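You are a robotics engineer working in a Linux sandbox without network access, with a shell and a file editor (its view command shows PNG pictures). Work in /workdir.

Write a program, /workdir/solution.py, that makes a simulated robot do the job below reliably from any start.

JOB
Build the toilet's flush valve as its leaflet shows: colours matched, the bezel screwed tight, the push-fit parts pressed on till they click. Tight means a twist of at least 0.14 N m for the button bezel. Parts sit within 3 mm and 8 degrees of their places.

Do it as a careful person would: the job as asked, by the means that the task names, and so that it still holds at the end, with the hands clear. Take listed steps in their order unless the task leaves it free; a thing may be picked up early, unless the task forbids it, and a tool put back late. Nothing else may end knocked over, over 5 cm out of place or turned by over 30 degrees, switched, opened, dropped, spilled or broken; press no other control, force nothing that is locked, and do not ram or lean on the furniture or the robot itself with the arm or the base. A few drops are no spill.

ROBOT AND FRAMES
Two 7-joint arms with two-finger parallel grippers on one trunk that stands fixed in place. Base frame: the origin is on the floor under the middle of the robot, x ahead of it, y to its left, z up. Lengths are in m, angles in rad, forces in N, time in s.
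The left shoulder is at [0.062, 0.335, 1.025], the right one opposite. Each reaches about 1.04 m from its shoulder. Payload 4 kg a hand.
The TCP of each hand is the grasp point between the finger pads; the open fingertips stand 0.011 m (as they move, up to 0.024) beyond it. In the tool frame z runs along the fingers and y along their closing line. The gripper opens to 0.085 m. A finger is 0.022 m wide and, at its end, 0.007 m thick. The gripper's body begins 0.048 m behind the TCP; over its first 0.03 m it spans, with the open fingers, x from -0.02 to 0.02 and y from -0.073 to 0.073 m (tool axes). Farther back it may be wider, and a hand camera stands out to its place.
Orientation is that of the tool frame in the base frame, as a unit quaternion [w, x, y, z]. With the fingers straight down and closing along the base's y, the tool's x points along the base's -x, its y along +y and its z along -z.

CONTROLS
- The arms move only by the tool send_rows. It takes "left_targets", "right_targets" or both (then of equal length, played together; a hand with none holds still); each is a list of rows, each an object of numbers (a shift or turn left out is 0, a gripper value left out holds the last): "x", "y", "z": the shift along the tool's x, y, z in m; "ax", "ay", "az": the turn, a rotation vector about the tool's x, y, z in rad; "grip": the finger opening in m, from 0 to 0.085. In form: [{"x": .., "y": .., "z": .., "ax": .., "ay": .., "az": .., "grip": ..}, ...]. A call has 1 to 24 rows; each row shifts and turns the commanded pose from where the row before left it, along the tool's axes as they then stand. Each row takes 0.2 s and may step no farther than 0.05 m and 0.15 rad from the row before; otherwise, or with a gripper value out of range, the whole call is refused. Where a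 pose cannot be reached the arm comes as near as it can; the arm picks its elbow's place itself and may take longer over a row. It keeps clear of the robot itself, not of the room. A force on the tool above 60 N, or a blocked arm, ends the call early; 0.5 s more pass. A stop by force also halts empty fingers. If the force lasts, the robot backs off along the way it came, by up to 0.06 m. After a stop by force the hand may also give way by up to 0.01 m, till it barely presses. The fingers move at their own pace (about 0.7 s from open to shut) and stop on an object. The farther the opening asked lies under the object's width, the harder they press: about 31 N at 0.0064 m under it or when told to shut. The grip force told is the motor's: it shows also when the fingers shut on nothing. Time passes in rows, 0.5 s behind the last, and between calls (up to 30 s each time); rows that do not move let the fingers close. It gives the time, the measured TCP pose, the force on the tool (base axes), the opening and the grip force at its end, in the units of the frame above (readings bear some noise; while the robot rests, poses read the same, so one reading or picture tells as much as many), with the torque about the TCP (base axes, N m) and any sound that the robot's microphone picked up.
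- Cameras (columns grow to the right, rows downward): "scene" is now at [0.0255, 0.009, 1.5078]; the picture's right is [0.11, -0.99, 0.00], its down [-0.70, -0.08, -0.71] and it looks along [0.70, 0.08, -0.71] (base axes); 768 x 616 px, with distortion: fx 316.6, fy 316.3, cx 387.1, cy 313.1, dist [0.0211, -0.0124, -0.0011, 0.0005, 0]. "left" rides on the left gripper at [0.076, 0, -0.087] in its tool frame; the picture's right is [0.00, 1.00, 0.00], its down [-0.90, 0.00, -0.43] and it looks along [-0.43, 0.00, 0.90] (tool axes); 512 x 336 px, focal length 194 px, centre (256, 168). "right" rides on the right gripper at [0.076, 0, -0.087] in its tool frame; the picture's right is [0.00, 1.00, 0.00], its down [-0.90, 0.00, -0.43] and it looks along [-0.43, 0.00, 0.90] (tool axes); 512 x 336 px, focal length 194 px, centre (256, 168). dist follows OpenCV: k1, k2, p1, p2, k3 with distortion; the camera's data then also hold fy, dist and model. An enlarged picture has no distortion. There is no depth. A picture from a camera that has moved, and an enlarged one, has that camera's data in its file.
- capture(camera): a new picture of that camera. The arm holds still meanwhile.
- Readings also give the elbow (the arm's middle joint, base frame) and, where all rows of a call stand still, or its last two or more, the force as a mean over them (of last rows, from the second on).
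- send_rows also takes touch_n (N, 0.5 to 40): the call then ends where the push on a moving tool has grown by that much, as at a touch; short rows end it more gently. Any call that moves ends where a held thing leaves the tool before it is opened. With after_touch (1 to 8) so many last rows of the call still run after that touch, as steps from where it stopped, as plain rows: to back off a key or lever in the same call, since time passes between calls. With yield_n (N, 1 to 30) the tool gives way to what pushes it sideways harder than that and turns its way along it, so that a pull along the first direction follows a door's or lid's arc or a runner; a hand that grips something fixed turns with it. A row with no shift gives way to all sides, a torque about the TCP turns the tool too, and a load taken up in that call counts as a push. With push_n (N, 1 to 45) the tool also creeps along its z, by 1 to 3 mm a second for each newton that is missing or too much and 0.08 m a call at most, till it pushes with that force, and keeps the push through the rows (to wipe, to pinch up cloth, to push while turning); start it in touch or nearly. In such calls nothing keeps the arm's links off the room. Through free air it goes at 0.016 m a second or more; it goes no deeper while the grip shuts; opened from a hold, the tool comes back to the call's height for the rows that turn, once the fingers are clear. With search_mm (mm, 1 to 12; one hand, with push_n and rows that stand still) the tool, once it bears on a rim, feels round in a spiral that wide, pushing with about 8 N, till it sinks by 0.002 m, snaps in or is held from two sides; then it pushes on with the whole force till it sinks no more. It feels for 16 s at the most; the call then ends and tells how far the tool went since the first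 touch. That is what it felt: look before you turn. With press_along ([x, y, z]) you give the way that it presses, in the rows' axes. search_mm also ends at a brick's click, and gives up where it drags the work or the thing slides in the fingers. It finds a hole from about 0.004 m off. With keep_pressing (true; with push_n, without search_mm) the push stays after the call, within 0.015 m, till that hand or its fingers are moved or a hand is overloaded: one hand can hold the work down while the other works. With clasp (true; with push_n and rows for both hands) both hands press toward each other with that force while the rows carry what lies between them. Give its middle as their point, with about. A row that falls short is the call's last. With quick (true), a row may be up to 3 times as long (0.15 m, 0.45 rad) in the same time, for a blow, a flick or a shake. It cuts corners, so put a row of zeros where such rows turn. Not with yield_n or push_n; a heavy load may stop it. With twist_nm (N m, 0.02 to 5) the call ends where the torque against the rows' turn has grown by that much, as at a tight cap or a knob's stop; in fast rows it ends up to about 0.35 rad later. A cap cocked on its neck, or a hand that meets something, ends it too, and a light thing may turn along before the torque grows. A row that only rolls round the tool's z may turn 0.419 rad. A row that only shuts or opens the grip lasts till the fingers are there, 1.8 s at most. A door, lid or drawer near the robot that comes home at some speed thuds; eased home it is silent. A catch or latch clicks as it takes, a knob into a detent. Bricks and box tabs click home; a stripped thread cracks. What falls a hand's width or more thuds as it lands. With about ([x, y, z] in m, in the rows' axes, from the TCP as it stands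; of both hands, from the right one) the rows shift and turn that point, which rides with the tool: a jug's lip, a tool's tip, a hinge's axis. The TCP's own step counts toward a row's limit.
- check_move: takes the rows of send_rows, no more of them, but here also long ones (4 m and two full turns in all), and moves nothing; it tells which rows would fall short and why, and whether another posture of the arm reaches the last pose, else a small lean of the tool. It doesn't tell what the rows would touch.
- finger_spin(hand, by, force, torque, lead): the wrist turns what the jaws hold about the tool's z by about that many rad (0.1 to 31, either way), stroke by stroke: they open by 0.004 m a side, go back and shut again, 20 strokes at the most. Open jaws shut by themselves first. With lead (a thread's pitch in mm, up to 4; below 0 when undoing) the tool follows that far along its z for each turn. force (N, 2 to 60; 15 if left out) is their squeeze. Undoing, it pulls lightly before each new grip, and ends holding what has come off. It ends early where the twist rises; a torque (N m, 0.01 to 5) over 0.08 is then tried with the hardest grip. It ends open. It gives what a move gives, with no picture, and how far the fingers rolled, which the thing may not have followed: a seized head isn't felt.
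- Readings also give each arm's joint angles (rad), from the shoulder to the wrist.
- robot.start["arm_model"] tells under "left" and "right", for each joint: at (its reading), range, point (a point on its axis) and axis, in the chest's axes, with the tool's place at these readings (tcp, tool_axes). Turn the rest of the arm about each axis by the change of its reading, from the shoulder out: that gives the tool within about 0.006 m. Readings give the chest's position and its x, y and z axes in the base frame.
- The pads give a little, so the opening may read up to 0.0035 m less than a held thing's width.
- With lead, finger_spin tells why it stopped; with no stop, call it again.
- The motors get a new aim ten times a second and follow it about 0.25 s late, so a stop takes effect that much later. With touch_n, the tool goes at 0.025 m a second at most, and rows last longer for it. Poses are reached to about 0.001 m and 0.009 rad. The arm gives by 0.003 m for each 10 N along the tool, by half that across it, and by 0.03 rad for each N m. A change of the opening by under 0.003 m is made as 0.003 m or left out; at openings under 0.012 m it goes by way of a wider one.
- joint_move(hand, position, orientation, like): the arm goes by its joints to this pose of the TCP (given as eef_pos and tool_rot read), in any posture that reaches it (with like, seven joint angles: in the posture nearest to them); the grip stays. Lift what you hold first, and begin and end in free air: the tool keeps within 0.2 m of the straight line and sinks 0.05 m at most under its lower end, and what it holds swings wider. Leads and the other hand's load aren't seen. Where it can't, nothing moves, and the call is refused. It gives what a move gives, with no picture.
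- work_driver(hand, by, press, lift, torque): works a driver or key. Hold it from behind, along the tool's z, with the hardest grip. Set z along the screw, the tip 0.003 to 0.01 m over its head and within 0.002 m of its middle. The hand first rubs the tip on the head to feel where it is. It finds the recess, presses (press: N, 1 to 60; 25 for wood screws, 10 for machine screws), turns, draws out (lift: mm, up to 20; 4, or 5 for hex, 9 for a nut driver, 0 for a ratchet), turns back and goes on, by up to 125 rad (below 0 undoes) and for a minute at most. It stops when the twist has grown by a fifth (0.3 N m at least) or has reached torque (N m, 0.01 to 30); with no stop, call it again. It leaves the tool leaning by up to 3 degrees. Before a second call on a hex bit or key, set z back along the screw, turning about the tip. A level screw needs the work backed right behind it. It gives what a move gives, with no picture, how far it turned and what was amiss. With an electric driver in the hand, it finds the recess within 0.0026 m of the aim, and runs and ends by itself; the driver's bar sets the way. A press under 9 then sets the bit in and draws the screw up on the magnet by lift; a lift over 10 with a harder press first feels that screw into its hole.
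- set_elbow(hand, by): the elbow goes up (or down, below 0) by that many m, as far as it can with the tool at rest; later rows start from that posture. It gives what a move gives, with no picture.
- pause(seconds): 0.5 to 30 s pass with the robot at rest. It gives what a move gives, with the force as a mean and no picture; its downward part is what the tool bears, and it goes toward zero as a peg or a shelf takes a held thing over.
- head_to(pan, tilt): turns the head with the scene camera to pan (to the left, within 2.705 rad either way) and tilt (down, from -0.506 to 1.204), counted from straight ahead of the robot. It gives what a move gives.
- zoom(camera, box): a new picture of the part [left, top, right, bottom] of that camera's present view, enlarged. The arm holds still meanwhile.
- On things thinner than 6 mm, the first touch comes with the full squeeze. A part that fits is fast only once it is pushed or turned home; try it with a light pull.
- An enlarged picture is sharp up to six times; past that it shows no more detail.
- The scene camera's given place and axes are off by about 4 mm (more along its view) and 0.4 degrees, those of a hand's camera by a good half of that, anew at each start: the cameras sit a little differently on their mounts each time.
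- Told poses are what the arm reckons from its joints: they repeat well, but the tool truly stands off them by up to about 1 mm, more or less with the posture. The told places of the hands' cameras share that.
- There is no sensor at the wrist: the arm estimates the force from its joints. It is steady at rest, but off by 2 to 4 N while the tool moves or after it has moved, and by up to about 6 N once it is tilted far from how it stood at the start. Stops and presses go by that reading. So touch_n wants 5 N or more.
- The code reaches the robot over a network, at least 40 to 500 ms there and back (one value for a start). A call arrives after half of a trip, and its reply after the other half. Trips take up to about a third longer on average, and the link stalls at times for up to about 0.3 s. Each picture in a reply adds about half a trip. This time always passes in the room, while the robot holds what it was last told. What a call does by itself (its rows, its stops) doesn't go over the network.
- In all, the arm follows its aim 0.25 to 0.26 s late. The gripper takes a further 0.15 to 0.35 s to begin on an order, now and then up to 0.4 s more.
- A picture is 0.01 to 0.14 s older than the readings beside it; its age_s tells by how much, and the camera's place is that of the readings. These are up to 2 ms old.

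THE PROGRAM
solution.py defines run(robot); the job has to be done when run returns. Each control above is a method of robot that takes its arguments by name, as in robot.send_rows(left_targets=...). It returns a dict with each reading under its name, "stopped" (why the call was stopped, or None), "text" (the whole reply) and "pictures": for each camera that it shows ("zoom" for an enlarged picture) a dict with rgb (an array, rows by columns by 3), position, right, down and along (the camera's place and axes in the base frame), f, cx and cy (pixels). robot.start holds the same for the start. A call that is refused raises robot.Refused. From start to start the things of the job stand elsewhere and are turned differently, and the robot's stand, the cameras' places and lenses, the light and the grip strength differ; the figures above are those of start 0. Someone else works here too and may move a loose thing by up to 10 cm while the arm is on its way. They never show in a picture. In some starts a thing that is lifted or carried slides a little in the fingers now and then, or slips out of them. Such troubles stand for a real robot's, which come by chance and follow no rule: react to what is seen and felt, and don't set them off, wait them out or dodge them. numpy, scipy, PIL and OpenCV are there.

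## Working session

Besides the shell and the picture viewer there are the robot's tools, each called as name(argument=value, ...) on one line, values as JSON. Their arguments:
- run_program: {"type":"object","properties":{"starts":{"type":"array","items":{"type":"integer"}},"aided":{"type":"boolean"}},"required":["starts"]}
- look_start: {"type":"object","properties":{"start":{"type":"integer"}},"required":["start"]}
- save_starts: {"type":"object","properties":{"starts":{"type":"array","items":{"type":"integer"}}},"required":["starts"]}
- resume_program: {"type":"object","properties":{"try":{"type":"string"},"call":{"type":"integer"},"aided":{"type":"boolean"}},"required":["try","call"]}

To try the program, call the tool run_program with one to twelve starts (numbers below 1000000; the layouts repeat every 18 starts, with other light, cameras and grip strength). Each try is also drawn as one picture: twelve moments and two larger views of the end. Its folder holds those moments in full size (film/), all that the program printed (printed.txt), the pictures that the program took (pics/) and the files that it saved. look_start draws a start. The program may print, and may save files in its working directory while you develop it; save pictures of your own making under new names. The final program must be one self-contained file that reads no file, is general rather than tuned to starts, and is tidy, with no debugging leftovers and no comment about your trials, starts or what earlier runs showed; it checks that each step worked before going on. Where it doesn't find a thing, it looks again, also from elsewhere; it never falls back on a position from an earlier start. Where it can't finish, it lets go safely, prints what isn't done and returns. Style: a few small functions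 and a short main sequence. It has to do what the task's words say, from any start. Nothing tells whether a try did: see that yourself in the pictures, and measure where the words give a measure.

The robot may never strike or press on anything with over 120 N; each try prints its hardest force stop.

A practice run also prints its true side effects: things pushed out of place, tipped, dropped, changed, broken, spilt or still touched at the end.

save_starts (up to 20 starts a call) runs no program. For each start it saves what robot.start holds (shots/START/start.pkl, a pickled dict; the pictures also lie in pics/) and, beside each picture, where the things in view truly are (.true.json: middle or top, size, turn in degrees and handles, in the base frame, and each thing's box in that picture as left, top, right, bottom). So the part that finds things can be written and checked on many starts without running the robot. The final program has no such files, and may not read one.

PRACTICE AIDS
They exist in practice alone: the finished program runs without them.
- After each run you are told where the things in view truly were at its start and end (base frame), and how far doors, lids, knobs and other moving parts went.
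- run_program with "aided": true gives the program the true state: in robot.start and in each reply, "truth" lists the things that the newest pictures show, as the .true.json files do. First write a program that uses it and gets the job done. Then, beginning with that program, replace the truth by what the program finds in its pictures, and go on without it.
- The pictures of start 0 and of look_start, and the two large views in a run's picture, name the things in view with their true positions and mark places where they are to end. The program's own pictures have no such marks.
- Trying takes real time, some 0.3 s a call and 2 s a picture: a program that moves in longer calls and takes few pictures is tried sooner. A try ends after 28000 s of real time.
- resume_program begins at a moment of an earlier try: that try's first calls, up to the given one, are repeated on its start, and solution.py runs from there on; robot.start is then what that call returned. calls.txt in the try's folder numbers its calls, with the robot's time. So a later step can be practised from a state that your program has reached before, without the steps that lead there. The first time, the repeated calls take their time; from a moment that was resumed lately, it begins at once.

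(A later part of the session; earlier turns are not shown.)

```bash
cd /workdir; cat dev/p/00_head.py dev/p/10_shapes.py dev/p/15_tables.py
```

```text
"""Builds the toilet's flush valve on its jig, in the order of the leaflet.

Every part is a turned shape. It is found by matching its edges in the hand cameras' pictures,
taken with a grip that is planned clear of its surroundings, lined up on the jig by eye, pressed
home by force and then looked at again. Lengths are in m, except in the shape tables (mm).
"""
import itertools
import re
from contextlib import suppress
from dataclasses import dataclass
from functools import cache, cached_property, lru_cache, partial
from operator import itemgetter

import cv2
import numpy as np
from scipy.spatial.transform import Rotation

MM = 0.001
MM_AND_DEGREES = np.repeat([MM, np.pi / 180], 3)
UP = np.array([0.0, 0.0, 1.0])
PLAY = 6 * MM  # how much wider than a part the fingers open
first = itemgetter(0)


class Trouble(Exception):
    """A step did not go as it should."""


# ------------------------------------------------------------------------------------ geometry

def frame(place=(0, 0, 0), axes=np.eye(3)):
    """A pose, or many."""
    pose = np.zeros((*np.broadcast_shapes(np.shape(place)[:-1], np.shape(axes)[:-2]), 4, 4))
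    pose[..., :3, :3], pose[..., :3, 3], pose[..., 3, 3] = axes, place, 1
    return pose


def turn(vector):
    return Rotation.from_rotvec(vector).as_matrix()


def carry(pose, points):
    return np.asarray(points) @ pose[:3, :3].T + pose[:3, 3]


def local(pose, points):
    return (np.asarray(points) - pose[:3, 3]) @ pose[:3, :3]


def shifted(pose, by):
    return frame(pose[..., :3, 3] + by, pose[..., :3, :3])


def raised(pose, by):
    return shifted(pose, np.multiply.outer(by, UP))


def distance(pose, other):
    return np.linalg.norm((pose - other)[..., :3, 3], axis=-1)


def unit(vectors):
    return vectors / (np.linalg.norm(vectors, axis=-1, keepdims=True) + 1e-12)


def wrap(angle):
    return (angle + np.pi) % (2 * np.pi) - np.pi


def heading(vector):
    return np.arctan2(vector[..., 1], vector[..., 0])


def tilt(pose):
    return np.arccos(np.clip(pose[2, 2], -1, 1))


def aim(yaw, lean, roll=0.0):
    """Tool axes: fingers down, camera side toward yaw, then leant so that the camera side rises."""
    return turn([0, 0, yaw]) @ turn([roll, 0, 0]) @ turn([0, -lean, 0]) @ np.diag([1.0, -1, -1])


def aim_angles(axes):
    yaw, roll, pitch = Rotation.from_matrix(axes @ np.diag([1.0, -1, -1])).as_euler("ZXY")
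    return np.array([yaw, -pitch, roll])


# -------------------------------------------------------------------------------------- shapes

def ring(radius, height, angles):
    return np.stack(np.broadcast_arrays(radius * np.cos(angles), radius * np.sin(angles), height), -1)


def round_angles(radius, gap, least=12):
    return np.linspace(0, 2 * np.pi, max(least, int(2 * np.pi * radius / gap)), endpoint=False)


class Turned:
    """A body of revolution; its profile runs anticlockwise in (radius, height)."""

    def __init__(self, colour, profile, at=(0, 0, 0)):
        self.colour = colour
        self.start = np.reshape(profile, (-1, 2)) * MM
        self.run = np.roll(self.start, -1, 0) - self.start
        self.normal = unit(self.run[:, ::-1] * [1, -1])
        self.at, self.skin = np.array(at) * MM, cache(self.skin)

    def placed(self, pose):
        """The shape, without its colour, as it stands on an upright thing at that pose."""
        return Turned(None, self.start / MM, carry(pose, self.at) / MM)

    def edges(self, eye):
        """Points on its rims and silhouettes, with the edge's direction and the way out."""
        eye, found = eye - self.at, []
        for (r, z), run, normal, before in zip(self.start, self.run, self.normal, np.roll(self.normal, 1, 0)):
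            if r > 0 and normal @ before < 0.95:
                far = np.linalg.norm(eye - z * UP)
                angles = round_angles(r, min(3.5 * MM, np.clip(r / 8, 0.007 * far, 0.02 * far)), 20)
                found.append((ring(r, z, angles), ring(1, 0, angles + np.pi / 2),
                              ring(*unit(normal + before), angles)))
            if normal[0] > 0.3 and run[1] > 3 * MM:
                swing = (r + normal[1] / normal[0] * (z - eye[2])) / (np.hypot(*eye[:2]) + 1e-9)
                count = int(run[1] / (3 * MM))
                share = (np.arange(count) + 0.5) / count
                for side in (-1, 1) if abs(swing) < 1 else ():
                    angles = np.full(count, heading(eye) + side * np.arccos(swing))
                    found.append((ring(r + share * run[0], z + share * run[1], angles),
                                  ring(*unit(run), angles), ring(*normal, angles)))
        points, along, out = map(np.concatenate, zip(*found))
        return points + self.at, along, out

    def skin(self, gap):
        """Points all over its surface, with the way out."""
        found = []
        for start, run, normal in zip(self.start, self.run, self.normal):
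            count = int(np.linalg.norm(run) / gap) + 1
            for r, z in start + np.outer(np.arange(count) + 0.5, run) / count:
                if r > 0:
                    angles = round_angles(r, gap, 6)
                    found.append((ring(r, z, angles), ring(*normal, angles)))
        points, out = map(np.concatenate, zip(*found))
        return points + self.at, out

    def hides(self, points, eye):
        x, y, z = (points - self.at).T[:, :, None]
        ray = (eye - points).T[:, :, None]
        (r, height), (widen, rise) = self.start.T, self.run.T
        t0, t1 = (height - z) / (ray[2] + 1e-9), rise / (ray[2] + 1e-9)
        x, y = x + t0 * ray[0], y + t0 * ray[1]
        a = t1 ** 2 * (ray[0] ** 2 + ray[1] ** 2) - widen ** 2 + 1e-18
        b = t1 * (x * ray[0] + y * ray[1]) - r * widen
        square = b * b - a * (x * x + y * y - r * r)
        share = (-b + np.sqrt(np.abs(square)) * np.array([-1, 1])[:, None, None]) / a
        return ((square > 0) & (share >= 0) & (share <= 1) & (t0 + share * t1 > 0)).any((0, 2))


class Block:
    """A box between two corners. It hides things and is in the way, but gives no edges to match."""

    def __init__(self, colour, low, high):
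        self.colour, self.low, self.high = colour, np.array(low) * MM, np.array(high) * MM
        self.skin = cache(self.skin)

    def edges(self, eye):
        return np.zeros((3, 0, 3))

    def skin(self, gap):
        ticks = (np.linspace(low, high, int((high - low) / gap) + 2) for low, high in zip(self.low, self.high))
        points = np.reshape(np.meshgrid(*ticks), (3, -1)).T
        out = 1.0 * (points == self.high) - (points == self.low)
        return points[out.any(1)], unit(out[out.any(1)])

    def holds(self, points):
        return ((points > self.low) & (points < self.high)).all(-1)

    def hides(self, points, eye):
        ray = eye - points + 1e-12
        one, other = (self.low - points) / ray, (self.high - points) / ray
        enter, leave = np.minimum(one, other).max(1), np.maximum(one, other).min(1)
        return (enter < leave) & (leave > 0) & (enter < 0.9)


class Rim(Block):
    """A thin wall that gives the edges of its top."""

    def edges(self, eye):
        points, out = self.skin(8 * MM)
        keep = (out[:, 2] > 0) & (np.count_nonzero(out, axis=1) == 2)
        return points[keep], unit(np.cross(UP, out[keep])), out[keep]


@dataclass
class Thing:
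    """Shapes at a pose."""
    shapes: list
    pose: np.ndarray

    def at(self, pose):
        return Thing(self.shapes, pose)

    @cached_property
    def middle(self):
        return self.cloud(8 * MM).mean(0)

    def moved(self, move, about):
        """The thing after a shift and a turn that are given in the frame about."""
        return self.at(about @ frame(move[:3], turn(move[3:])) @ np.linalg.inv(about) @ self.pose)

    def flipped(self):
        """The same thing, end over end."""
        length = local(self.pose, self.cloud())[:, 2].max()
        return self.at(self.pose @ frame(UP * length, turn([0, np.pi, 0])))

    def apart(self, other):
        """How far this thing's middle or ends lie from the other's."""
        return np.linalg.norm(self.cloud(20 * MM) - other.cloud(20 * MM), axis=1).max()

    def hides(self, points, eye):
        points, eye = local(self.pose, points), local(self.pose, eye)
        return np.any([shape.hides(points, eye) for shape in self.shapes], 0)

    def shows(self, points, out, eye, screens):
        points = points + 0.3 * MM * out
        return ~np.any([thing.hides(points, eye) for thing in (self, *screens)], 0)

    def edges(self, eye, screens=()):
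        found = [shape.edges(local(self.pose, eye)) for shape in self.shapes]
        points, along, out = (np.concatenate(each) @ self.pose[:3, :3].T for each in zip(*found))
        points += self.pose[:3, 3]
        seen = self.shows(points, out, eye, screens)
        return points[seen], along[seen]

    def patches(self, eye, gap, screens=()):
        """Visible surface points that face the eye, by colour."""
        found = {}
        for shape in self.shapes:
            if shape.colour:
                points, out = shape.skin(gap)
                points, out = carry(self.pose, points), out @ self.pose[:3, :3].T
                facing = np.sum(out * unit(eye - points), 1) > 0.35
                points, out = points[facing], out[facing]
                found.setdefault(shape.colour, []).append(points[self.shows(points, out, eye, screens)])
        return {colour: np.concatenate(each) for colour, each in found.items() if sum(map(len, each))}

    def outlines(self, margin):
        """For each shape, points round it at that margin."""
        skins = (shape.skin(6 * MM) for shape in self.shapes)
        return [carry(self.pose, points + margin * out) for points, out in skins]

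    def cloud(self, gap=4 * MM):
        return carry(self.pose, np.concatenate([shape.skin(gap)[0] for shape in self.shapes]))


def dot(colour, inner, outer, at):
    return Turned(colour, [inner, 0, outer, 0, outer, 0.01, inner, 0.01], at)


def tray(colour, *pegs):
    """A tray with pegs, each as (x, y, radius, top)."""
    return [Block(colour, (-96, -126, 0), (96, 126, 4)),
            *(Rim(None, (x, -130, 0), (x + 3.5, 130, 13.5)) for x in (-100, 96.5)),
            *(Rim(None, (-100, y, 0), (100, y + 3.5, 13.5)) for y in (-130, 126.5)),
            *(Turned(None, [0, 4, r, 4, r, top, 0, top], (x, y, 0)) for x, y, r, top in pegs)]


def guide_rod(colour, y):
    return Turned(colour, [0, 30, 2.8, 30, 2.85, 88, 2.3, 88, 2.2, 96.7, 0, 97], (-70, y, 0))


def push_rod(colour):
    return [Turned(colour, [0, 0, 2, 0, 2.8, 0.8, 2.8, 28, 6, 28, 6, 38.8, 4.8, 40, 0, 40])]


def button(colour, r, mark):
    return [Turned(None, [0, 12, 6.3, 12, 6.3, 0, r, 0, r, 19, r - 1, 20, 0, 20]), dot(colour, 0, mark, (0, 0, 20))]


def float_body(colour, h):
    return [Turned(colour, [3.8, 1.2, 5, 0, 16, 0, 18, 2, 18, h - 2, 16, h, 5, h, 3.8, h - 1.2])]


JIG = [Turned("white", [0, 14, 40.3, 14, 40.3, 21.4, 36, 23, 36.1, 30.2, 25, 30.2, 25, 36.4, 22.8, 36.5, 23.1, 30,
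                        5.1, 30, 5.1, 78.5, 3, 80, 0, 80]),
       Turned("white", [7.7, 14, 18, 14, 18, 29.7, 11, 30.2, 11, 45.4, 7.7, 46], (80, 0, 0)),
       guide_rod("blue", 28), guide_rod("green", -28),
       Block("white", (-88, -46, 14), (-52, 46, 30)), Block("white", (-52, -12, 14), (64, 12, 26)),
       Block("tan", (-115, -70, 0), (115, 70, 14))]
TRAYS = [tray("blue", (50, -85, 10.5, 24), (-50, -85, 12, 13)),
         tray("grey", (60, 90, 7.5, 22), (55, -30, 6.5, 28), (55, -90, 6.5, 28))]
SHAPES = {
    "washer": [Turned("red", [5.7, 1, 6.5, 0, 21.5, 0, 21.6, 4.4, 20.8, 5, 6.4, 5, 5.6, 4])],
    "piston": [Turned("grey", [5.7, 0, 21, 0, 21, 3, 12.05, 3, 12.05, 81, 11, 82, 5.6, 82])],
    "cage": [Turned("white", [25.3, 1.5, 26.5, 0, 29.1, 0, 29.1, 100, 26.5, 100, 25.5, 98.5])],
    "head": [Turned("black", [0, 0, 24.4, 0, 25, 1, 25, 8, 28.5, 8, 28.5, 20, 24.5, 20, 24.5, 33, 23.5, 34, 0, 34]),
             dot("blue", 4.5, 8.55, (-10.7, 0, 34)), dot("green", 4.5, 8.55, (13.3, 0, 34))],
    "bezel": [Turned(None, [25, 0, 29.05, 0, 29.05, 16.8, 27.55, 18, 25.35, 18, 24.8, 17.4])],
    "blue rod": push_rod("blue"), "green rod": push_rod("green"),
    "large button": button("blue", 12.5, 5.6), "small button": button("green", 9, 4.1),
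    "blue float": float_body("blue", 44), "green float": float_body("green", 30),
    "stop": [Turned("orange", [0, 9, 2.6, 9, 2.6, 0.2, 7.85, 0.2, 7.85, 12.8, 0, 12.8])],
    "tube": [Turned("white", [11.3, 1.2, 12.4, 0, 14.6, 0, 14.6, 95, 12.4, 95, 11.3, 93.8])],
    "funnel": [Turned("yellow", [8, 0, 11, 0, 11, 10, 15, 10, 21, 25, 21, 36, 18.4, 36, 18.4, 25, 8, 13])],
}
CAGE_WINDOWS = [Turned(None, [28.6, -0.3, 29.1, 0, 28.6, 0.3], (0, 0, edge)) for edge in (12, 37.5)]
GRIPS = {  # bands to hold a part by, the best first: bottom, top, width
    "washer": [(0, 5, 42)], "piston": [(30, 82, 23.4)], "cage": [(40, 100, 57)], "head": [(8, 20, 57)],
    "bezel": [(0, 18, 57)], "blue rod": [(28, 39, 12), (12, 28, 5.6)], "green rod": [(28, 39, 12), (12, 28, 5.6)],
    "large button": [(0, 19, 25)], "small button": [(0, 19, 18)], "blue float": [(2, 42, 36)],
    "green float": [(2, 28, 36)], "stop": [(0, 12, 16)], "tube": [(0, 95, 28)], "funnel": [(25, 36, 42)],
}
EITHER_WAY_UP = {"washer", "blue float", "green float", "tube"}


@dataclass(frozen=True)
class Step:
    """A step of the leaflet (mm, N). The part meets what it goes onto at mouth over its seat."""
    part: str
    onto: str
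    seat: tuple
    mouth: float
    enters: float = 2.5   # once it has sunk this far past the mouth, it is on its way
    slides: float = 0     # from this far over its seat it slides home by itself
    click: int = 0        # the most that a push fit is pressed with
    fingers: float = 0    # how far apart the fingers press on its top
    wobbly: bool = False  # it does not stand on its seat till it has clicked

    @property
    def name(self):
        return self.part if self.part != "stop" else f"stop of the {'blue' if self.seat[1] > 0 else 'green'} float"


STEPS = [Step("washer", "jig", (0, 0, 30), 50, slides=20, fingers=24),
         Step("piston", "jig", (0, 0, 35), 45, slides=10, fingers=10),
         Step("cage", "jig", (0, 0, 30), 6.5, click=40, fingers=46),
         Step("head", "cage", (0, 0, 92), 8, click=38),
         Step("bezel", "head", (0, 0, 20), 14, enters=5.5),
         Step("blue rod", "head", (-10.7, 0, 6), 28, slides=20),
         Step("green rod", "head", (13.3, 0, 6), 28, slides=20),
         Step("large button", "blue rod", (0, 0, 28), 12, click=22, wobbly=True),
         Step("small button", "green rod", (0, 0, 28), 12, click=22, wobbly=True),
         Step("blue float", "jig", (-70, 28, 30), 67, slides=50, fingers=18),
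         Step("green float", "jig", (-70, -28, 30), 67, slides=50, fingers=18),
         Step("stop", "jig", (-70, 28, 88), 9, click=22, wobbly=True),
         Step("stop", "jig", (-70, -28, 88), 9, click=22, wobbly=True),
         Step("tube", "jig", (80, 0, 30), 16, click=34, fingers=20),
         Step("funnel", "tube", (0, 0, 85), 10, click=34, fingers=33)]
SEATED = 2.5 * MM               # how far over its seat a part may seem to be
PITCH, THREAD = 2 * MM, 6 * MM  # of the bezel
HEAD_LEAD = np.radians(5.5)     # the head goes on this far anticlockwise; the tight bezel takes it back
HEAD_LIMIT = np.radians(7)      # how far the head may end off its heading
```

```bash
cd /workdir; cat dev/p/40_arm.py dev/p/50_terrain.py
```

```text
# ------------------------------------------------------------------------------------- the arm

class Link:
    """Calls the robot and listens: clicks counts the parts heard to go home, less those heard to come off."""

    def __init__(self, robot):
        self.robot, self.clicks = robot, 0

    def __call__(self, control, **arguments):
        try:
            reply = getattr(self.robot, control)(**arguments)
        except self.robot.Refused as refusal:
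            raise Trouble(f"the robot refused a call: {refusal}") from refusal
        for sound in re.findall("snap|click|pop", " ".join(re.findall("heard:.*", reply["text"]))):
            self.clicks += -1 if sound == "pop" else 1
        return reply


class Arm:
    """One arm with its gripper and camera."""
    UPPER, LOWER, WRIST = 0.4208, 0.3143, 0.3095
    POSTURE = [-0.25, -0.4, 0.2, 1.88, -0.15, 1.2, 0.48]  # at rest, with the elbow up

    def __init__(self, link, side):
        self.link, self.side, self.sign = link, side, 1 if side == "left" else -1
        self.shoulder = np.array([0.062, 0.335 * self.sign, 1.025])
        self.reply, self.mount = link("pause", seconds=0.5), np.eye(4)
        self.load, self.width = None, 0.0  # the held part in the tool's frame, and its width
        whole = View(link("capture", camera=side)["pictures"][side], self.mount, None)
        self.camera, self.lens, self.size = np.linalg.inv(self.pose) @ whole.told, whole.lens, whole.size
        self.rest = self.with_eye_at([0.36, 0.42 * self.sign, 1.28], aim(0, 0.5))

    def read(self, name):
        return np.array(self.reply[f"{self.side}_{name}"])

    @property
    def pose(self):
        return frame(self.read("eef_pos"), Rotation.from_quat(np.roll(self.read("tool_rot"), -1)).as_matrix())

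    @property
    def opening(self):
        return float(np.clip(self.read("width"), 0, 0.085))

    @property
    def at_rest(self):
        return distance(self.pose, self.rest) < 0.02

    @property
    def held(self):
        return self.load.at(self.pose @ self.load.pose)

    def cloud(self):
        """Points on the hand and its load, in the tool's frame."""
        load = [self.load.cloud(3 * MM)] if self.load else []
        return np.concatenate([hand_cloud(self.opening, self.opening), *load], dtype=np.float32)

    def wrist(self, poses):
        return poses[..., :3, 3] - self.WRIST * poses[..., :3, 2] - self.shoulder

    def strain(self, poses):
        """How near each pose is to the arm's limits: 0 in comfort, over 1 out of reach."""
        shape, poses = poses.shape[:-2], poses.reshape(-1, 4, 4)
        wrist = self.wrist(poses)
        far = np.linalg.norm(wrist, axis=-1)
        fold = np.clip((far ** 2 + self.LOWER ** 2 - self.UPPER ** 2) / (2 * far * self.LOWER), -1, 1)
        slope = np.arccos(wrist[:, 2] / far) + np.arccos(fold)
        tool = turn(np.outer(slope, [0, -1, 0])) @ turn(np.outer(-heading(wrist), UP)) @ poses[:, :3, :3]
        swing, bend = heading(tool[:, :, 2]), np.arccos(tool[:, 2, 2].clip(-1, 1))
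        twist = wrap(heading(poses[:, :3, 1] @ turn(-UP * np.pi / 2)) - heading(wrist))
        roll = np.maximum(abs(heading(tool[:, 2] * [1, -1, 0])), abs(twist))
        return np.max([(far - 0.64) / 0.06, (0.38 - far) / 0.06, (bend - 1.7) / 0.25, (0.6 - bend) / 0.3,
                       (abs(swing) - 1.2) / 0.8, (roll - 2.1) / 0.7, 0 * far], 0).reshape(shape)

    def in_reach(self, pose, about=None):
        """The pose, slanted outward or inward about a point (else the TCP) as far as it takes to reach it."""
        about, slants = pose[:3, 3] if about is None else about, np.arange(-12, 25) / 20
        axes = turn(np.outer(slants, unit(np.cross(about - self.shoulder, UP))))
        poses = frame(about - axes @ about, axes) @ pose
        return poses[np.argmin(abs(slants) + 3 * np.maximum(self.strain(poses), 0.7))]

    def way(self, goals, step):
        """Poses in short steps from the present one through the goals, the wrist unwinding on the way."""
        poses = [self.pose, *goals]
        stops = np.array([[*pose[:3, 3], *aim_angles(pose[:3, :3])] for pose in poses])
        unwound = heading(self.wrist(np.array(poses)))
        unwound[0] -= self.sign * self.read("joint angles")[6]
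        stops[:, 3] = unwound + wrap(stops[:, 3] - unwound)
        way = [stops[0]]
        for here, there in zip(stops, stops[1:]):
            count = max(np.linalg.norm((there - here)[:3]) / step, np.abs(there - here)[3:].sum() / 0.14)
            way.extend(np.linspace(here, there, int(count) + 2)[1:])
        return np.array([frame(stop[:3], aim(*stop[3:])) for stop in way])

    def send(self, rows, **options):
        """Plays rows, as far as the arm can reach. Tells whether nothing stopped it."""
        for start in range(0, len(rows), 24):
            self.reply = self.link("send_rows", **{f"{self.side}_targets": rows[start:start + 24]}, **options)
            if self.reply["stopped"] or "out of reach" in self.reply["text"]:
                break
        return not self.reply["stopped"]

    def follow(self, poses, **options):
        steps = np.linalg.inv(poses[:-1]) @ poses[1:]
        steps = np.hstack([steps[:, :3, 3], Rotation.from_matrix(steps[:, :3, :3]).as_rotvec()])
        return self.send([dict(zip(("x", "y", "z", "ax", "ay", "az"), step)) for step in steps.tolist()], **options)

    def move(self, *goals, step=0.04, **options):
        return self.follow(self.way(goals, step), **options)

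    def go(self, *goals, step=0.04):
        arrived = self.move(*goals, step=min(step, 0.025) if self.load else step)
        self.check_grip()
        if not arrived or distance(self.pose, goals[-1]) > 12 * MM:
            raise Trouble(f"the {self.side} arm did not get there: {self.reply['stopped'] or 'out of reach'}")

    def lower(self, goal, force=6.0):
        """Sinks gently to the goal or to a touch; gives how far over the goal it ends."""
        self.move(raised(goal, min(12 * MM, self.pose[2, 3] - goal[2, 3])), goal, step=3 * MM, touch_n=force)
        return self.pose[2, 3] - goal[2, 3]

    def press(self, force, depth):
        """Pushes straight down, giving way sideways, till a click, that force or that depth. Then eases off."""
        start = aimed = self.pose
        calm, clicks = self.read("ft_force") * [1, 1, 0], self.link.clicks
        for _ in range(16):
            push = self.read("ft_force") - calm
            if self.link.clicks > clicks or push[2] > force - 2 or self.pose[2, 3] < start[2, 3] - depth:
                break
            before, aimed = aimed, shifted(aimed, (push * [0.3, 0.3, 0] - 3 * UP) * MM)
            if not self.follow(np.array([before, aimed])):
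                return
        self.follow(np.linspace(aimed, frame(self.pose[:3, 3], start[:3, :3]), 4))

    def unwind(self):
        """At rest: brings the elbow back up, since it drifts sideways as the arm works."""
        if np.abs(self.read("joint angles") - self.POSTURE).max() > 0.25:
            with suppress(Trouble):
                self.reply = self.link("joint_move", hand=self.side, position=self.read("eef_pos").tolist(),
                                       orientation=self.read("tool_rot").tolist(), like=self.POSTURE)

    def grip(self, opening):
        self.send([{"grip": float(np.clip(opening, 0, 0.085))}])

    def close_on(self, part, width):
        self.grip(width - 8 * MM)
        self.load, self.width = part.at(np.linalg.inv(self.pose) @ part.pose), width
        self.check_grip()

    def check_grip(self):
        if self.load and not -4.5 * MM < self.opening - self.width < 3 * MM:
            self.load = None
            raise Trouble("the fingers do not hold it")

    def let_go(self):
        self.grip(self.width + PLAY)
        self.load = None

    def with_eye_at(self, eye, axes):
        return frame(eye - axes @ self.camera[:3, 3], axes)

    def spin(self, pose):
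        """How far the hand is turned from facing outward, at that pose."""
        return wrap(aim_angles(pose[:3, :3])[0] - heading(pose[:3, 3] - self.shoulder))

    def vantage(self, target, far, spin, slant):
        """A comfortable pose that shows target; the hand is spun, and slants outward about as much as asked."""
        out = heading(target - self.shoulder)
        axes = aim(out, slant) @ turn(-UP * spin)
        return self.in_reach(self.with_eye_at(target - far * axes @ [-0.17, 0, 0.985], axes), target)

    def zoom(self, middle, height):
        self.reply = self.link("pause", seconds=0.5)
        half = self.size / 2 * np.clip(height / self.size[1], 1 / 6, 1)
        middle = np.clip(middle, half, self.size - half)
        picture = self.link("zoom", camera=self.side, box=[*map(float, middle - half), *map(float, middle + half)])
        return View(picture["pictures"]["zoom"], self.mount, Thing(hand_blocks(self.opening), self.pose))

    def look(self, points, margin=10 * MM):
        """An enlarged picture of these points."""
        points = local(self.pose @ self.camera, points) @ self.lens.T
        depths = np.maximum(points[:, 2:], 0.05)
        pixels, margin = points[:, :2] / depths, margin * self.lens[0, 0] / depths
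        low, high = np.clip([(pixels - margin).min(0), (pixels + margin).max(0)], 0, self.size)
        return self.zoom((low + high) / 2, max((high - low) / self.size) * self.size[1])

    def see_load(self, view):
        """Measures how the load sits between the pads: it may have slid or swung."""
        axis, across = self.held.pose[:3, 2], self.pose[:3, 1]
        about = frame(self.pose[:3, 3], np.transpose([unit(np.cross(across, axis)), across, axis]))
        about = shifted(about, self.pose[:3, 2] * (fingertip(self.opening) - 9 * MM))
        slides = [(0, z) for z in (0, 3, 6, -3, -6, -9, -12)] + [(x, z) for x in (-7, -3, 3, 7) for z in (0, -4)]
        guesses = [self.held.moved(np.array([x, 0, z, 0, 0, 0]) * MM, about) for x, z in slides]
        pads = Thing(hand_blocks(self.opening - 2 * MM)[0:14:7], self.pose)
        likely, held = best_fit(guesses, view, [2, 2, 1.5, 1, 12, 8 * (len(self.load.shapes) > 2)], [pads], about, 0.7)
        if likely < 0.15:
            raise Trouble("it does not show between the fingers")
        self.load = held.at(np.linalg.inv(self.pose) @ held.pose)

    def overview(self):
        """A wide picture of what lies beyond the fingers."""
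        return self.zoom(self.size * [0.5, 0], 0.59 * self.size[1])


# ------------------------------------------------------------------------------------ planning

class Terrain:
    """How high things stand at each spot of a millimetre grid, and how near it is to things of unknown height."""
    LOW, SHAPE = np.array([0.15, -0.75], np.float32), (850, 1500)
    MARGINS = [(1, 0.5), (2.5, 1.5), (6, 2.5), (12, 4)]  # sideways and upward, mm
    WEIGHTS = np.array([10, 1.5, 0.8, 0.5])

    def __init__(self, floor, unknown, things):
        self.floor, points = floor, np.concatenate([thing.cloud(0.9 * MM) for thing in things])
        self.ground = np.float32(floor + 35 * MM * (unknown.ravel() > 12))
        np.maximum.at(self.ground, self.cells(points), np.float32(points[:, 2]))
        self.maps = np.stack([*(cv2.dilate(self.ground.reshape(self.SHAPE), disc(sideways)) + upward * MM
                                for sideways, upward in self.MARGINS), unknown], -1).reshape(-1, 5)

    @classmethod
    def cells(cls, points):
        i, j = (np.clip(((points[..., k] - cls.LOW[k]) / MM).astype(np.int32), 0, cls.SHAPE[k] - 1) for k in (0, 1))
        return i * cls.SHAPE[1] + j

    @classmethod
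    def room(cls, free):
        """How far (mm) each spot is from the nearest that is not free."""
        return cv2.distanceTransform(np.uint8(free).reshape(cls.SHAPE), cv2.DIST_L2, 3)

    @classmethod
    def unknown(cls, known, foreign):
        """How deep (mm) each spot lies in a margin round the foreign things, or well beyond the known ones."""
        bare, beyond = np.ones((2, *cls.SHAPE), np.uint8)
        bare.flat[cls.cells(foreign)] = 0
        spots = np.divmod(cls.cells(np.concatenate([known, known * [0, 1, 1]])), cls.SHAPE[1])
        cv2.fillConvexPoly(beyond, cv2.convexHull(np.transpose(spots[::-1])), 0)
        beyond[:cls.cells(known).min() // cls.SHAPE[1]] = 0
        return np.maximum(cls.room(cls.room(bare) < 13), np.clip(cls.room(beyond) / 8 - 7, 0, 12))

    def depths(self, poses, cloud):
        """For each pose of a cloud: how far it dips under each margin and, last, into the unknown."""
        found = []
        for batch in np.array_split(np.float32(poses), len(poses) // 50 + 1):
            points = cloud @ batch[:, :3, :3].transpose(0, 2, 1) + batch[:, None, :3, 3]
            *heights, unknown = np.moveaxis(self.maps.take(self.cells(points), 0), -1, 0)
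            dips = [height - points[..., 2] for height in heights] + [unknown * (points[..., 2] < self.floor + 0.3)]
            found.append(np.transpose([dip.max(1) for dip in dips]))
        return np.concatenate(found)

    def crowding(self, poses, cloud):
        """For each pose of a cloud: 0 when well clear of everything, about 2 for a near miss, over 10 for a hit."""
        depths = self.depths(poses, cloud)
        return (ramp(depths[:, :4], 0, MM) @ self.WEIGHTS + np.maximum(depths[:, 0], 0) / MM
                + 6 * np.sqrt(depths[:, 4] / 12))

    def clear_over(self, poses, cloud):
        """The poses of a cloud, raised where it is not well over everything."""
        dips = self.depths(poses.reshape(-1, 4, 4), cloud)[:, 3].reshape(poses.shape[:-2])
        return raised(poses, np.maximum(dips + 8 * MM, 0))

    def roomy_spots(self, tray):
        """The two spots on a tray's floor that lie farthest from everything, and from each other."""
        spots = carry(tray.pose, tray.shapes[0].skin(4 * MM)[0] * [1, 1, 0] + 4 * MM * UP)
        room = self.room(self.ground < spots[0, 2] + 3 * MM).flat[self.cells(spots)]
        best = spots[room.argmax()]
        return best, spots[np.minimum(room, np.linalg.norm(spots - best, axis=1) / (2 * MM)).argmax()]

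    def settled(self, thing):
        """The thing at rest on what lies under it, if that is near."""
        cloud = thing.cloud(2 * MM)
        lowest = cloud[cloud[:, 2] < cloud[:, 2].min() + MM]
        drop = min(np.percentile(self.ground[self.cells(lowest)], [50, 90]) - cloud[:, 2].min(), key=abs)
        return thing.at(shifted(thing.pose, UP * drop * (-9 * MM < drop < 9 * MM)))


SPINS = frame(axes=turn(np.outer(np.radians(np.arange(0, 360, 10)), UP)))


@dataclass
class Plan:
    """An arm, a grasp, the tool's pose in the part's frame and, if it can't go straight to its seat, a stopover."""
    cost: float
    arm: Arm
    grasp: Grasp
    tool: np.ndarray
    stopover: np.ndarray


def efforts(arms, options, pose, terrain, rise):
    """The cost of holding a part at that pose and of lifting it by rise, for each arm, grasp and spin."""
    tools = pose @ SPINS @ np.array([grasp.tool for grasp in options])[:, None]
    widths, slant = np.array([[grasp.width] for grasp in options]), np.arccos(-tools[..., 2, 2].clip(-1, 1))
    strain = np.array([np.maximum(arm.strain(tools), arm.strain(raised(tools, rise))) for arm in arms])
    sound = (strain < 1) & (slant < 1.3) & (abs(tools[..., 2, 1]) < 0.15)
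    costs = np.where(sound, 4 * strain ** 2 + slant ** 4 + 0.5 * slant ** 2, np.inf)
    for width in np.unique(widths):
        chosen = sound.any(0) & (widths == width)
        costs[:, chosen] += terrain.crowding(tools[chosen], hand_cloud(width, width + PLAY))
    return costs + [[grasp.flaw / 2] for grasp in options]


def poor_view(arm, name, grasp):
    """A cost for a grasp in which the camera sees the part's foot too flatly, or a rod's tip behind its head."""
    x, _, z = (grasp.tool @ arm.camera)[:3, 3]
    slope = abs(x) / max(z, MM)
    return min(2.5 * max(slope - 0.8, 0), 6) + 6 * max(1 - slope / 0.35, 0) * ("rod" in name)


def best_plan(arms, name, taking, putting, stopover=None):
    """The cheapest grasp for both ends of a carry. Only the head's turn about its axis matters."""
    costs = taking + (putting if name == "head" else putting.min(-1, keepdims=True))
    arm, grasp, spin = np.unravel_index(costs.argmin(), costs.shape)
    grasp = grasps(name)[grasp]
    return Plan(costs.min(), arms[arm], grasp, SPINS[spin] @ grasp.tool, stopover)
```

```bash
cd /workdir; cat dev/p/27_find.py dev/p/30_hand.py; sed -n 60,105p dev/p/25_survey.py; cat dev/debug.py; cat dev/mk.py
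```

```text
    def find_standing(self, shapes, floor, yaws, rise):
        guesses = [Thing(shapes, frame(UP * floor, turn(UP * yaw))) for yaw in np.radians(yaws)]
        likely, thing = self.find(guesses, [4, 4, rise, 0, 0, 4])
        if likely < 0.05:
            raise Trouble("the jig and the trays are not all to be seen")
        return thing

    def find_part(self, name, floor, taken):
        """Looks for a part upright first, then on its side or upside down. Gives its likeness and the part."""
        headings, spin, best = np.arange(0, 360, 10), 10 * (name == "head"), (0, None)
        upright = [(way, 0, rise) for way in (headings if spin else [0]) for rise in (1, 4, 8, 13, 18, 30)]
        lying = [(way, 90, rise) for way in headings for rise in (2, 8, 15, 30)]
        inverted = [(0, 180, rise) for rise in (1, 4, 8, 15, 30)]
        askew = [(way, lean, 2) for way in headings for lean in (30, 60, 75, 105, 120)]
        for poses, turns, credit in (upright, [0, 0, spin], 1.15), (lying, [9, 9, 9], 1), \
                (inverted, [0, 0, 0], 0.9), (askew, [9, 9, 9], 0.9):
            guesses = [resting(SHAPES[name], turn(UP * np.radians(way)) @ turn([0, np.radians(lean), 0]),
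                               floor + rise * MM) for way, lean, rise in poses]
            likely, part = self.find(guesses, [3, 3, 4, *turns], taken)
            best = max(best, (likely * credit, part), key=first)
            if best[0] > 0.5:
                break
        return best

    def right_way_round(self, name, part):
        """Settles which end is the top, where the outline does not tell."""
        if name == "cage" and tilt(part.pose) > 1:
            views = self.best_views(part)
            return max(part, part.flipped(), key=lambda way: likeness(Thing(CAGE_WINDOWS, way.pose), views, [part]))
        return part.flipped() if name in EITHER_WAY_UP and part.pose[:3, 2] @ [-0.5, 0, 1] < 0 else part


def resting(shapes, axes, floor):
    thing = Thing(shapes, frame(axes=axes))
    return thing.at(shifted(thing.pose, UP * (floor - thing.cloud().min(0)[2]) - thing.middle * [1, 1, 0]))


# ------------------------------------------------------------------------------------ the hand

def fingertip(opening):
    """How far the fingertips stand beyond the TCP."""
    return np.sqrt(0.0568 ** 2 - (opening / 2 - 0.00544) ** 2) - 0.032


def hand_blocks(opening):
    """The hand at that opening, in the tool frame."""
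    y, z = opening / 2 / MM, fingertip(opening) / MM
    middle = (y + 25 + 62) / 2
    finger = [((-11, y, z - 38), (11, y + 7.5, z)), ((-8, y + 7, z - 44), (8, y + 13.5, z - 6)),
              ((-14, y, z - 52), (14, y + 20, z - 36)), ((-14, y + 15, z - 60), (14, max(y + 33, middle - 6), z - 41)),
              ((-14, y + 19, z - 76), (14, max(y + 31, middle + 7), z - 56)), ((-14, 30, z - 103), (14, 70, z - 74)),
              ((-19, min(y + 1, y / 2 + 8), z - 70), (19, y + 13, z - 52))]
    mirrored = [((x0, -y1, z0), (x1, -y0, z1)) for (x0, y0, z0), (x1, y1, z1) in finger]
    body = [((-19, -32, -102), (19, 32, -48)), ((-38, -24, -200), (38, 24, -100)), ((-26, -38, -200), (26, 38, -100)),
            ((-53, -18, -121), (-30, 18, -81)), ((60, -14, -120), (100, 14, -90)), ((30, -47, -167), (81, 47, -135)),
            ((-45, -45, -360), (45, 45, -200))]
    return [Block(None, *corners) for corners in finger + mirrored + body]


def hand_cloud(width, opening):
    """Points on the hand, all the way from that opening till it grips that width."""
    pads = [block.skin(4 * MM)[0] for block in hand_blocks(width)[0:14:7]]
    rest = [block.skin(5 * MM if block.high[2] > -0.02 else 11 * MM) for block in hand_blocks(opening)]
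    grown = [points + out * 3 * MM * (points[:, 2:] < -0.025) for points, out in rest]
    return np.concatenate(pads + grown).astype(np.float32)


@dataclass
class Grasp:
    """The tool's pose in a part's frame, the width that it grips and how poor a hold that is."""
    tool: np.ndarray
    width: float
    flaw: float


@cache
def grasps(name):
    """All sound ways to hold a part, with the closing line across its axis."""
    body, found = Thing(SHAPES[name], frame()).cloud(2 * MM), []
    for rank, (bottom, top, width) in enumerate(GRIPS[name]):
        tip, blocks = fingertip(width * MM), hand_blocks((width + 2) * MM)
        band = np.outer(np.arange(bottom + 0.25, top, 0.5) * MM, UP)
        for lean in np.arange(-2.4, 2.41, 0.15):
            corner = np.clip(-np.sin(lean) / 0.55, -1, 1)
            heights = np.linspace(bottom - 2, top - 3, 7) + 5 * (abs(lean) > 1.6)
            on_pad = [(8 * corner, 2), (7 * corner, 4.5), (0, 9), (-7 * corner, 2.5)]
            for (x, back), height in itertools.product(on_pad, heights):
                tool = frame(UP * height * MM - aim(0, lean) @ [x * MM, 0, tip - back * MM], aim(0, lean))
                x, _, z = local(tool, band).T
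                depth = np.min([11 * MM - abs(x), tip - z, z - tip + 34 * MM], 0)
                held = 0.5 * ramp(depth, 0, 3 * MM).sum()
                inside = local(tool, body)
                inside = np.concatenate([inside, inside[inside[:, 2] < -0.01] - 5 * MM * UP])
                if held >= 3.5 and not any(block.holds(inside).any() for block in blocks):
                    found.append(Grasp(tool, width * MM, 3 * rank + 6 * max(0, 1 - held / min(top - bottom, 16)) ** 2))
    return found
    def places(self, cells):
        i, j = np.divmod(cells, self.SHAPE[1])
        return np.stack([self.LOW[0] + i * self.CELL, self.LOW[1] + j * self.CELL, 0 * i], -1)

    def cells(self, taken):
        """The cells that no round shape of these things covers."""
        free = np.ones(self.SHAPE, np.uint8)
        for thing in taken:
            for shape, points in zip(thing.shapes, thing.outlines(0)):
                if isinstance(shape, Turned):
                    outline = np.rint((points[:, 1::-1] - self.LOW[::-1]) / self.CELL).astype(int)
                    cv2.fillConvexPoly(free, cv2.convexHull(outline), 0)
        return np.flatnonzero(free)

    def sightings(self, thing, cells):
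        """The two likeliest places, with scores, for a thing that is posed over the base's origin."""
        eye, scores = 9 * UP, np.ones(len(cells), np.float32)
        for name, points in sorted(thing.patches(eye, 4 * MM).items(), key=lambda item: len(item[1])):
            share = self.gather(name, points, np.ones((len(points), 1), np.float32), cells)
            cells, scores = cells[share > 0.2], (scores * np.minimum(share + 0.4, 1))[share > 0.2]
        points, along = thing.edges(eye)
        weights = grain_weights(along).conj()[:, None].view(np.float32)
        scores, places = scores * self.gather("edges", points, weights, cells), self.places(cells)
        for _ in range(2 if len(cells) else 0):
            best = scores.argmax()
            yield scores[best], thing.at(shifted(thing.pose, places[best]))
            scores[np.linalg.norm(places - places[best], axis=1) < 12 * MM] = -1

    def best_views(self, thing, count=6):
        cloud = thing.cloud(8 * MM)
        views = [view for view in self.views if view.holds(cloud).mean() > 0.7]
        return sorted(views, key=lambda view: np.linalg.norm(view.eye - cloud.mean(0)))[:count]

    def find(self, guesses, spans, taken=()):
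        """The best sighting of any of the guesses, fitted to the views, and its likeness."""
        cells, tried, found = self.cells(taken), [], [(0, None)]
        sightings = [sighting for guess in guesses for sighting in self.sightings(guess, cells)]
        for _, thing in sorted(sightings, key=lambda sighting: -sighting[0]):
            alike = [other for other in tried if np.linalg.norm(other.middle - thing.middle) < 15 * MM]
            if len(tried) < 7 and len(alike) < 3 and all(thing.apart(other) > 8 * MM for other in alike):
                views = self.best_views(thing)
                if len(views) > 1:
                    tried.append(thing)
                    thing = locate(thing, views, spans, taken)
                    found.append((likeness(thing, views, taken), thing))
        return max(found, key=first)


import pickle, time, sys, traceback
LOG = []; TAG = ['']; TRUTH = {}; B = [None]; OUT = open('log.txt', 'w')
NAMES={'washer':'seal washer','piston':'lift piston','cage':'valve cage','head':'valve head','bezel':'button bezel','blue rod':'blue push rod','green rod':'green push rod','large button':'large flush button','small button':'small flush button','blue float':'blue float','green float':'green float','stop':'float stop','tube':'overflow tube','funnel':'overflow funnel'}
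np.set_printoptions(suppress=True, linewidth=200)
def say(*a): print(*a, file=OUT, flush=True)
def caller(depth=2):
    f = sys._getframe(depth); names = []
    while f and len(names) < 4:
        if f.f_code.co_name not in ('send', '_send', 'follow', '_follow', 'move', 'go', '<genexpr>', '<listcomp>', '<lambda>', 'w', 'zoom', 'look', '__call__'): names.append(f.f_code.co_name)
        f = f.f_back
    return names
_View = View.__init__
def _init(self, picture, mount, hand):
    _View(self, picture, mount, hand)
    if hand is None: return
    f = sys._getframe(1); arm = f.f_locals['self']
    self.index = len(LOG); self.truth = f.f_locals['picture'].get('truth')
    d = dict(picture, tool=hand.pose, hand=arm.side, width=arm.opening, kind=caller(), truth=self.truth, mount=mount.copy(), tag=TAG[0], time=arm.reply['time_s'], fits=[])
    d['rgb'] = cv2.imencode('.jpg', picture['rgb'], [1, 97])[1] if len(LOG) >= 28 else picture['rgb']
    LOG.append(d)
View.__init__ = _init
def extra(r):
    return re.sub(r'stopped in row (\d+).*?as was asked.*?got', r'TOUCH row \1', extra0(r))
def extra0(r):
    return ' | '.join(l for l in r['text'].split('\n') if l and 'joints allow' not in l and not any(l.startswith(a) for a in ('left_', 'right_', 'chest', 'head pan', 'time_s')))
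def kind(thing): return next((k for k, v in SHAPES.items() if v is thing.shapes), 'jig' if thing.shapes[0] is JIG[0] else '?')
def versus(thing, truth):
    k = kind(thing); ts = [t for t in truth or [] if t['name'] == NAMES.get(k, 'flush valve outlet')]
    if not ts: return ''
    if k == 'jig': thing = Thing(JIG, thing.pose)
    h = local(thing.pose, thing.cloud(MM))[:, 2].max(); c = carry(thing.pose, [0, 0, h / 2]); t = min(ts, key=lambda t: np.linalg.norm(c - t['centre']))
    return f"err{((c - t['centre']) * 1e3).round(1)} tilt {np.degrees(tilt(thing.pose)):.1f}/{t['tilt']}" + (f" yaw {np.degrees(heading(thing.pose[:3, 0])):.1f}/{t['yaw']}" if k in ('head', 'jig') else '')
_locate = locate
def locate(guess, views, spans, screens=(), about=None):
    r = _locate(guess, views, spans, screens, about)
    if caller()[0] not in ('find', 'best_fit'): note(guess, r, views, screens, likeness(r, views, screens))
    return r
def note(guess, r, views, screens, l):
    v = views[-1]; LOG[v.index]['fits'].append((kind(r), guess.pose, r.pose, [(kind(s), s.pose) for s in screens]))
    if 'watch_head' not in caller()[:2] or l < 0.45: say(f"    pic{v.index} {caller()[1]} {kind(r)} like {l:.2f} moved {((r.middle - guess.middle) * 1e3).round(1)} {versus(r, v.truth)}")
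_send = Arm.send
def send(self, rows, **k):
    ok = _send(self, rows, **k); N[0] += 1; c = caller(); t = extra(self.reply)
    if TRACE: TRACE[0].append((self.read('ft_force'), self.pose[2, 3], ''.join(re.findall('heard: ([a-z, ]*)', t)).upper())); return ok
    if k or not ok or 'heard' in t or c[:2] == ['grip', 'close_on']:
        say(f"    [{CALLS[0]}] t{self.reply['time_s']:.0f} {'<'.join(c[:2])} {k if k and 'press_along' not in k else ''} z{(self.pose[2, 3] - (B[0].floor or 0)) * 1e3:.1f} w{self.opening * 1e3:.1f} f{self.read('ft_force').round(1)} tq{self.read('wrist_torque')[2]:.2f} {t[:260]}")
    return ok
Arm.send = send; N = [0]; CALLS = [0]
_follow = Arm.follow
def follow(self, poses, **k):
    ok = _follow(self, poses, **k); e = (self.pose - poses[-1])[:3, 3] * 1e3
    if ok and 400 > np.linalg.norm(e) > 5 and not k and caller()[0] not in ('screw', 'stroke', 'press'): say('    SHORT', caller()[:2], self.side, e.round(1), self.strain(poses).max().round(2), self.read('joint angles'), extra(self.reply)[:300])
    return ok
Arm.follow = follow
_plan = Bench.plan
def plan(self, step):
    p = _plan(self, step); say(f"  plan {p.cost:.1f} {p.arm.side} aim{aim_angles((self.loose[step].pose @ p.tool)[:3, :3]).round(2)} flaw {p.grasp.flaw:.1f} w{p.grasp.width} {'RELAY' if p.stopover is not None else ''}"); return p
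Bench.plan = plan
_slide = slide_on
def slide_on(bench, arm, step, seated):
    say(f"  slide_on seated z{(seated[2, 3] - bench.floor) * 1e3:.1f} aim{aim_angles(seated[:3, :3]).round(2)} mouth {step.mouth}"); r = _slide(bench, arm, step, seated)
    say(f"  in: {r} off {((arm.pose - seated)[:3, 3] * 1e3).round(1)}"); return r
_inspect = inspect
def inspect(bench, step):
    r = _inspect(bench, step); say(f"  rise {r * 1e3:.1f}"); return r
_watch = watch_head
def watch_head(bench, arm, doubt):
    turned, free = sys._getframe(1).f_locals.get('by', 0), doubt == 0; _watch(bench, arm, doubt); T = {t['name']: t['yaw'] for t in LOG[-1]['truth'] or []}
    say(f"    turn {np.degrees(turned):.0f} {'free' if free else ''} offset {np.degrees(bench.head_offset()):.1f} true {[T.get(n) for n in ('button bezel', 'valve head', 'flush valve outlet')]} f{arm.read('ft_force').round(0)}")
_best = best_fit
def best_fit(guesses, view, spans, screens=(), about=None, trust=0.85):
    l, r = _best(guesses, view, spans, screens, about, trust); note(guesses[0], r, [view], screens, l); return l, r
_ti = Trouble.__init__
def _tinit(self, *a): _ti(self, *a); say('  TROUBLE', CALLS[0], caller()[:3], *a)
Trouble.__init__ = _tinit
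_stock = Bench.take_stock
def stock(b, views):
    _stock(b, views); truth = [t for v in views for t in v.truth or []]; bad = []
    for s in b.todo:
        if s.name in b.built: continue
        v = versus(b.loose[s], truth) if s in b.loose else 'MISSING'
        if v == 'MISSING' or v and np.abs(np.array(v[4:v.index(']')].split(), float)).max() > 4 or tilt(b.loose[s].pose) > .1: bad.append(f'{s.name} {v}')
    say('  stock', versus(b.built['jig'], truth), bad); dump(b)
Bench.take_stock = stock
_do = do
def do(bench, step):
    TAG[0] = step.name; B[0] = bench; say(f"== {step.name} call {CALLS[0]} cpu {time.process_time():.0f}"); dump(bench); _do(bench, step)
def dump(b):
    STATES[CALLS[0]] = dict(todo=[STEPS.index(s) for s in b.todo], built={k: (kind(t), t.pose) for k, t in b.built.items()}, loose={STEPS.index(s): t.pose for s, t in b.loose.items()},
        trays=[t.pose for t in b.trays], floor=b.floor, mounts=[a.mount.copy() for a in b.arms])
    STATES['unknown'] = np.uint8(np.minimum(b.unknown * 4, 255))
STATES = {}
_Bench = Bench.__init__
def _binit(self, robot): B[0] = self; self.floor = None; _Bench(self, robot)
Bench.__init__ = _binit
class Counting:
    def __init__(self, robot): self.r = robot
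    def __getattr__(self, n):
        a = getattr(self.r, n)
        if n in ('start', 'Refused'): return a
        def w(**k):
            CALLS[0] += 1; r = a(**k)
            if n != 'send_rows' and 'heard' in r['text']: say('    ', n, re.findall('heard:.*', r['text']))
            return r
        return w
RESUME = {}
import builtins
def print(*a, **k):
    e = sys.exc_info()[1]
    if e is not None and not isinstance(e, Trouble) and 'file' not in k: traceback.print_exc(file=OUT)
    builtins.print(*a, **k)
_unwind = Arm.unwind
def unwind(self):
    q = self.read('joint angles'); _unwind(self)
    if np.abs(q - self.POSTURE).max() > 0.8 or np.abs(self.read('joint angles') - self.POSTURE).max() > 0.25: say('    unwind', self.side, q.round(1), self.read('joint angles').round(1), self.pose[:3, 3].round(3))
Arm.unwind = unwind
_acq = Bench.get_acquainted
def acq(b):
    t = b.link.robot.start['time_s']
    if t < 1: return _acq(b)
    c, s, u = RESUME[min(RESUME, key=lambda k: abs(k - t))]; CALLS[0] += c; A = np.array
    b.todo = [STEPS[i] for i in s['todo']]; b.floor = s['floor']
    b.built = {k: Thing(JIG if n == 'jig' else SHAPES[n], A(p)) for k, (n, p) in s['built'].items()}
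    b.loose = {STEPS[i]: Thing(SHAPES[STEPS[i].part], A(p)) for i, p in s['loose'].items()}
    b.trays = [Thing(t, A(p)) for t, p in zip(TRAYS, s['trays'])]
    b.unknown = np.frombuffer(u, np.uint8).reshape(Terrain.SHAPE).astype(np.float32) / 4
    for a, m in zip(b.arms, s['mounts']): a.mount[:] = m
Bench.get_acquainted = acq
_run = run
def _alarm(*a): raise RuntimeError('watchdog')
def run(robot):
    import signal, resource
    resource.setrlimit(resource.RLIMIT_DATA, (1100 << 20, 1100 << 20))
    try: signal.signal(signal.SIGALRM, _alarm); signal.alarm(3600)
    except ValueError: pass
    try: _run(Counting(robot))
    except Exception: traceback.print_exc(file=OUT); print(traceback.format_exc()[-120:])
    OUT.flush(); pickle.dump(LOG, open('pics.pkl', 'wb')); pickle.dump(STATES, open('states.pkl', 'wb')); print('MB', resource.getrusage(0).ru_maxrss >> 10, 'cpu', round(time.process_time()), 'pics', len(LOG), 'last', TAG[0])

_press = Arm.press
def press(self, force, depth):
    TRACE[:] = [[]]; p0 = self.pose; c = caller()[0]; _press(self, force, depth); t = TRACE.pop()
    say(f"    [{CALLS[0]}] PRESS {c} " + ' '.join(f"{f[2]:.0f}({f[0]:.0f},{f[1]:.0f})z{(z - p0[2, 3]) * 1e3:.1f}{s}" for f, z, s in t))
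Arm.press = press; TRACE = []
# usage: mk.py [run:call ...] [extra.py ...]  -> dev build, with states for resuming
import sys,glob,pickle,base64,zlib
src=''.join(open(f).read() for f in sorted(glob.glob('/workdir/dev/p/*.py')))+open('/workdir/dev/debug.py').read()
R={}
for a in sys.argv[1:]:
    if ':' in a:
        d,c=a.split(':'); c=int(c); S=pickle.load(open(f'/workdir/runs/{d}/states.pkl','rb'))
        t=float([l for l in open(f'/workdir/runs/{d}/calls.txt') if l.split()[0]==str(c)][0].split()[1])
        import numpy as np
        def plain(x):
            if isinstance(x,dict): return {k:plain(v) for k,v in x.items()}
            if isinstance(x,(list,tuple)): return [plain(v) for v in x]
            return x.tolist() if isinstance(x,(np.ndarray,np.generic)) else x
        R[t]=(c,plain(S[c]),S['unknown'].tobytes())
src+=f"\nimport base64,zlib\nRESUME.update(pickle.loads(zlib.decompress(base64.b64decode({base64.b64encode(zlib.compress(pickle.dumps(R),9))!r}))))\n"
for a in sys.argv[1:]:
    if a.endswith('.py'): src+='\n'+open(a).read()
open('/workdir/solution.py','w').write(src); compile(src,'s','exec'); print(len(src),list(R))
```

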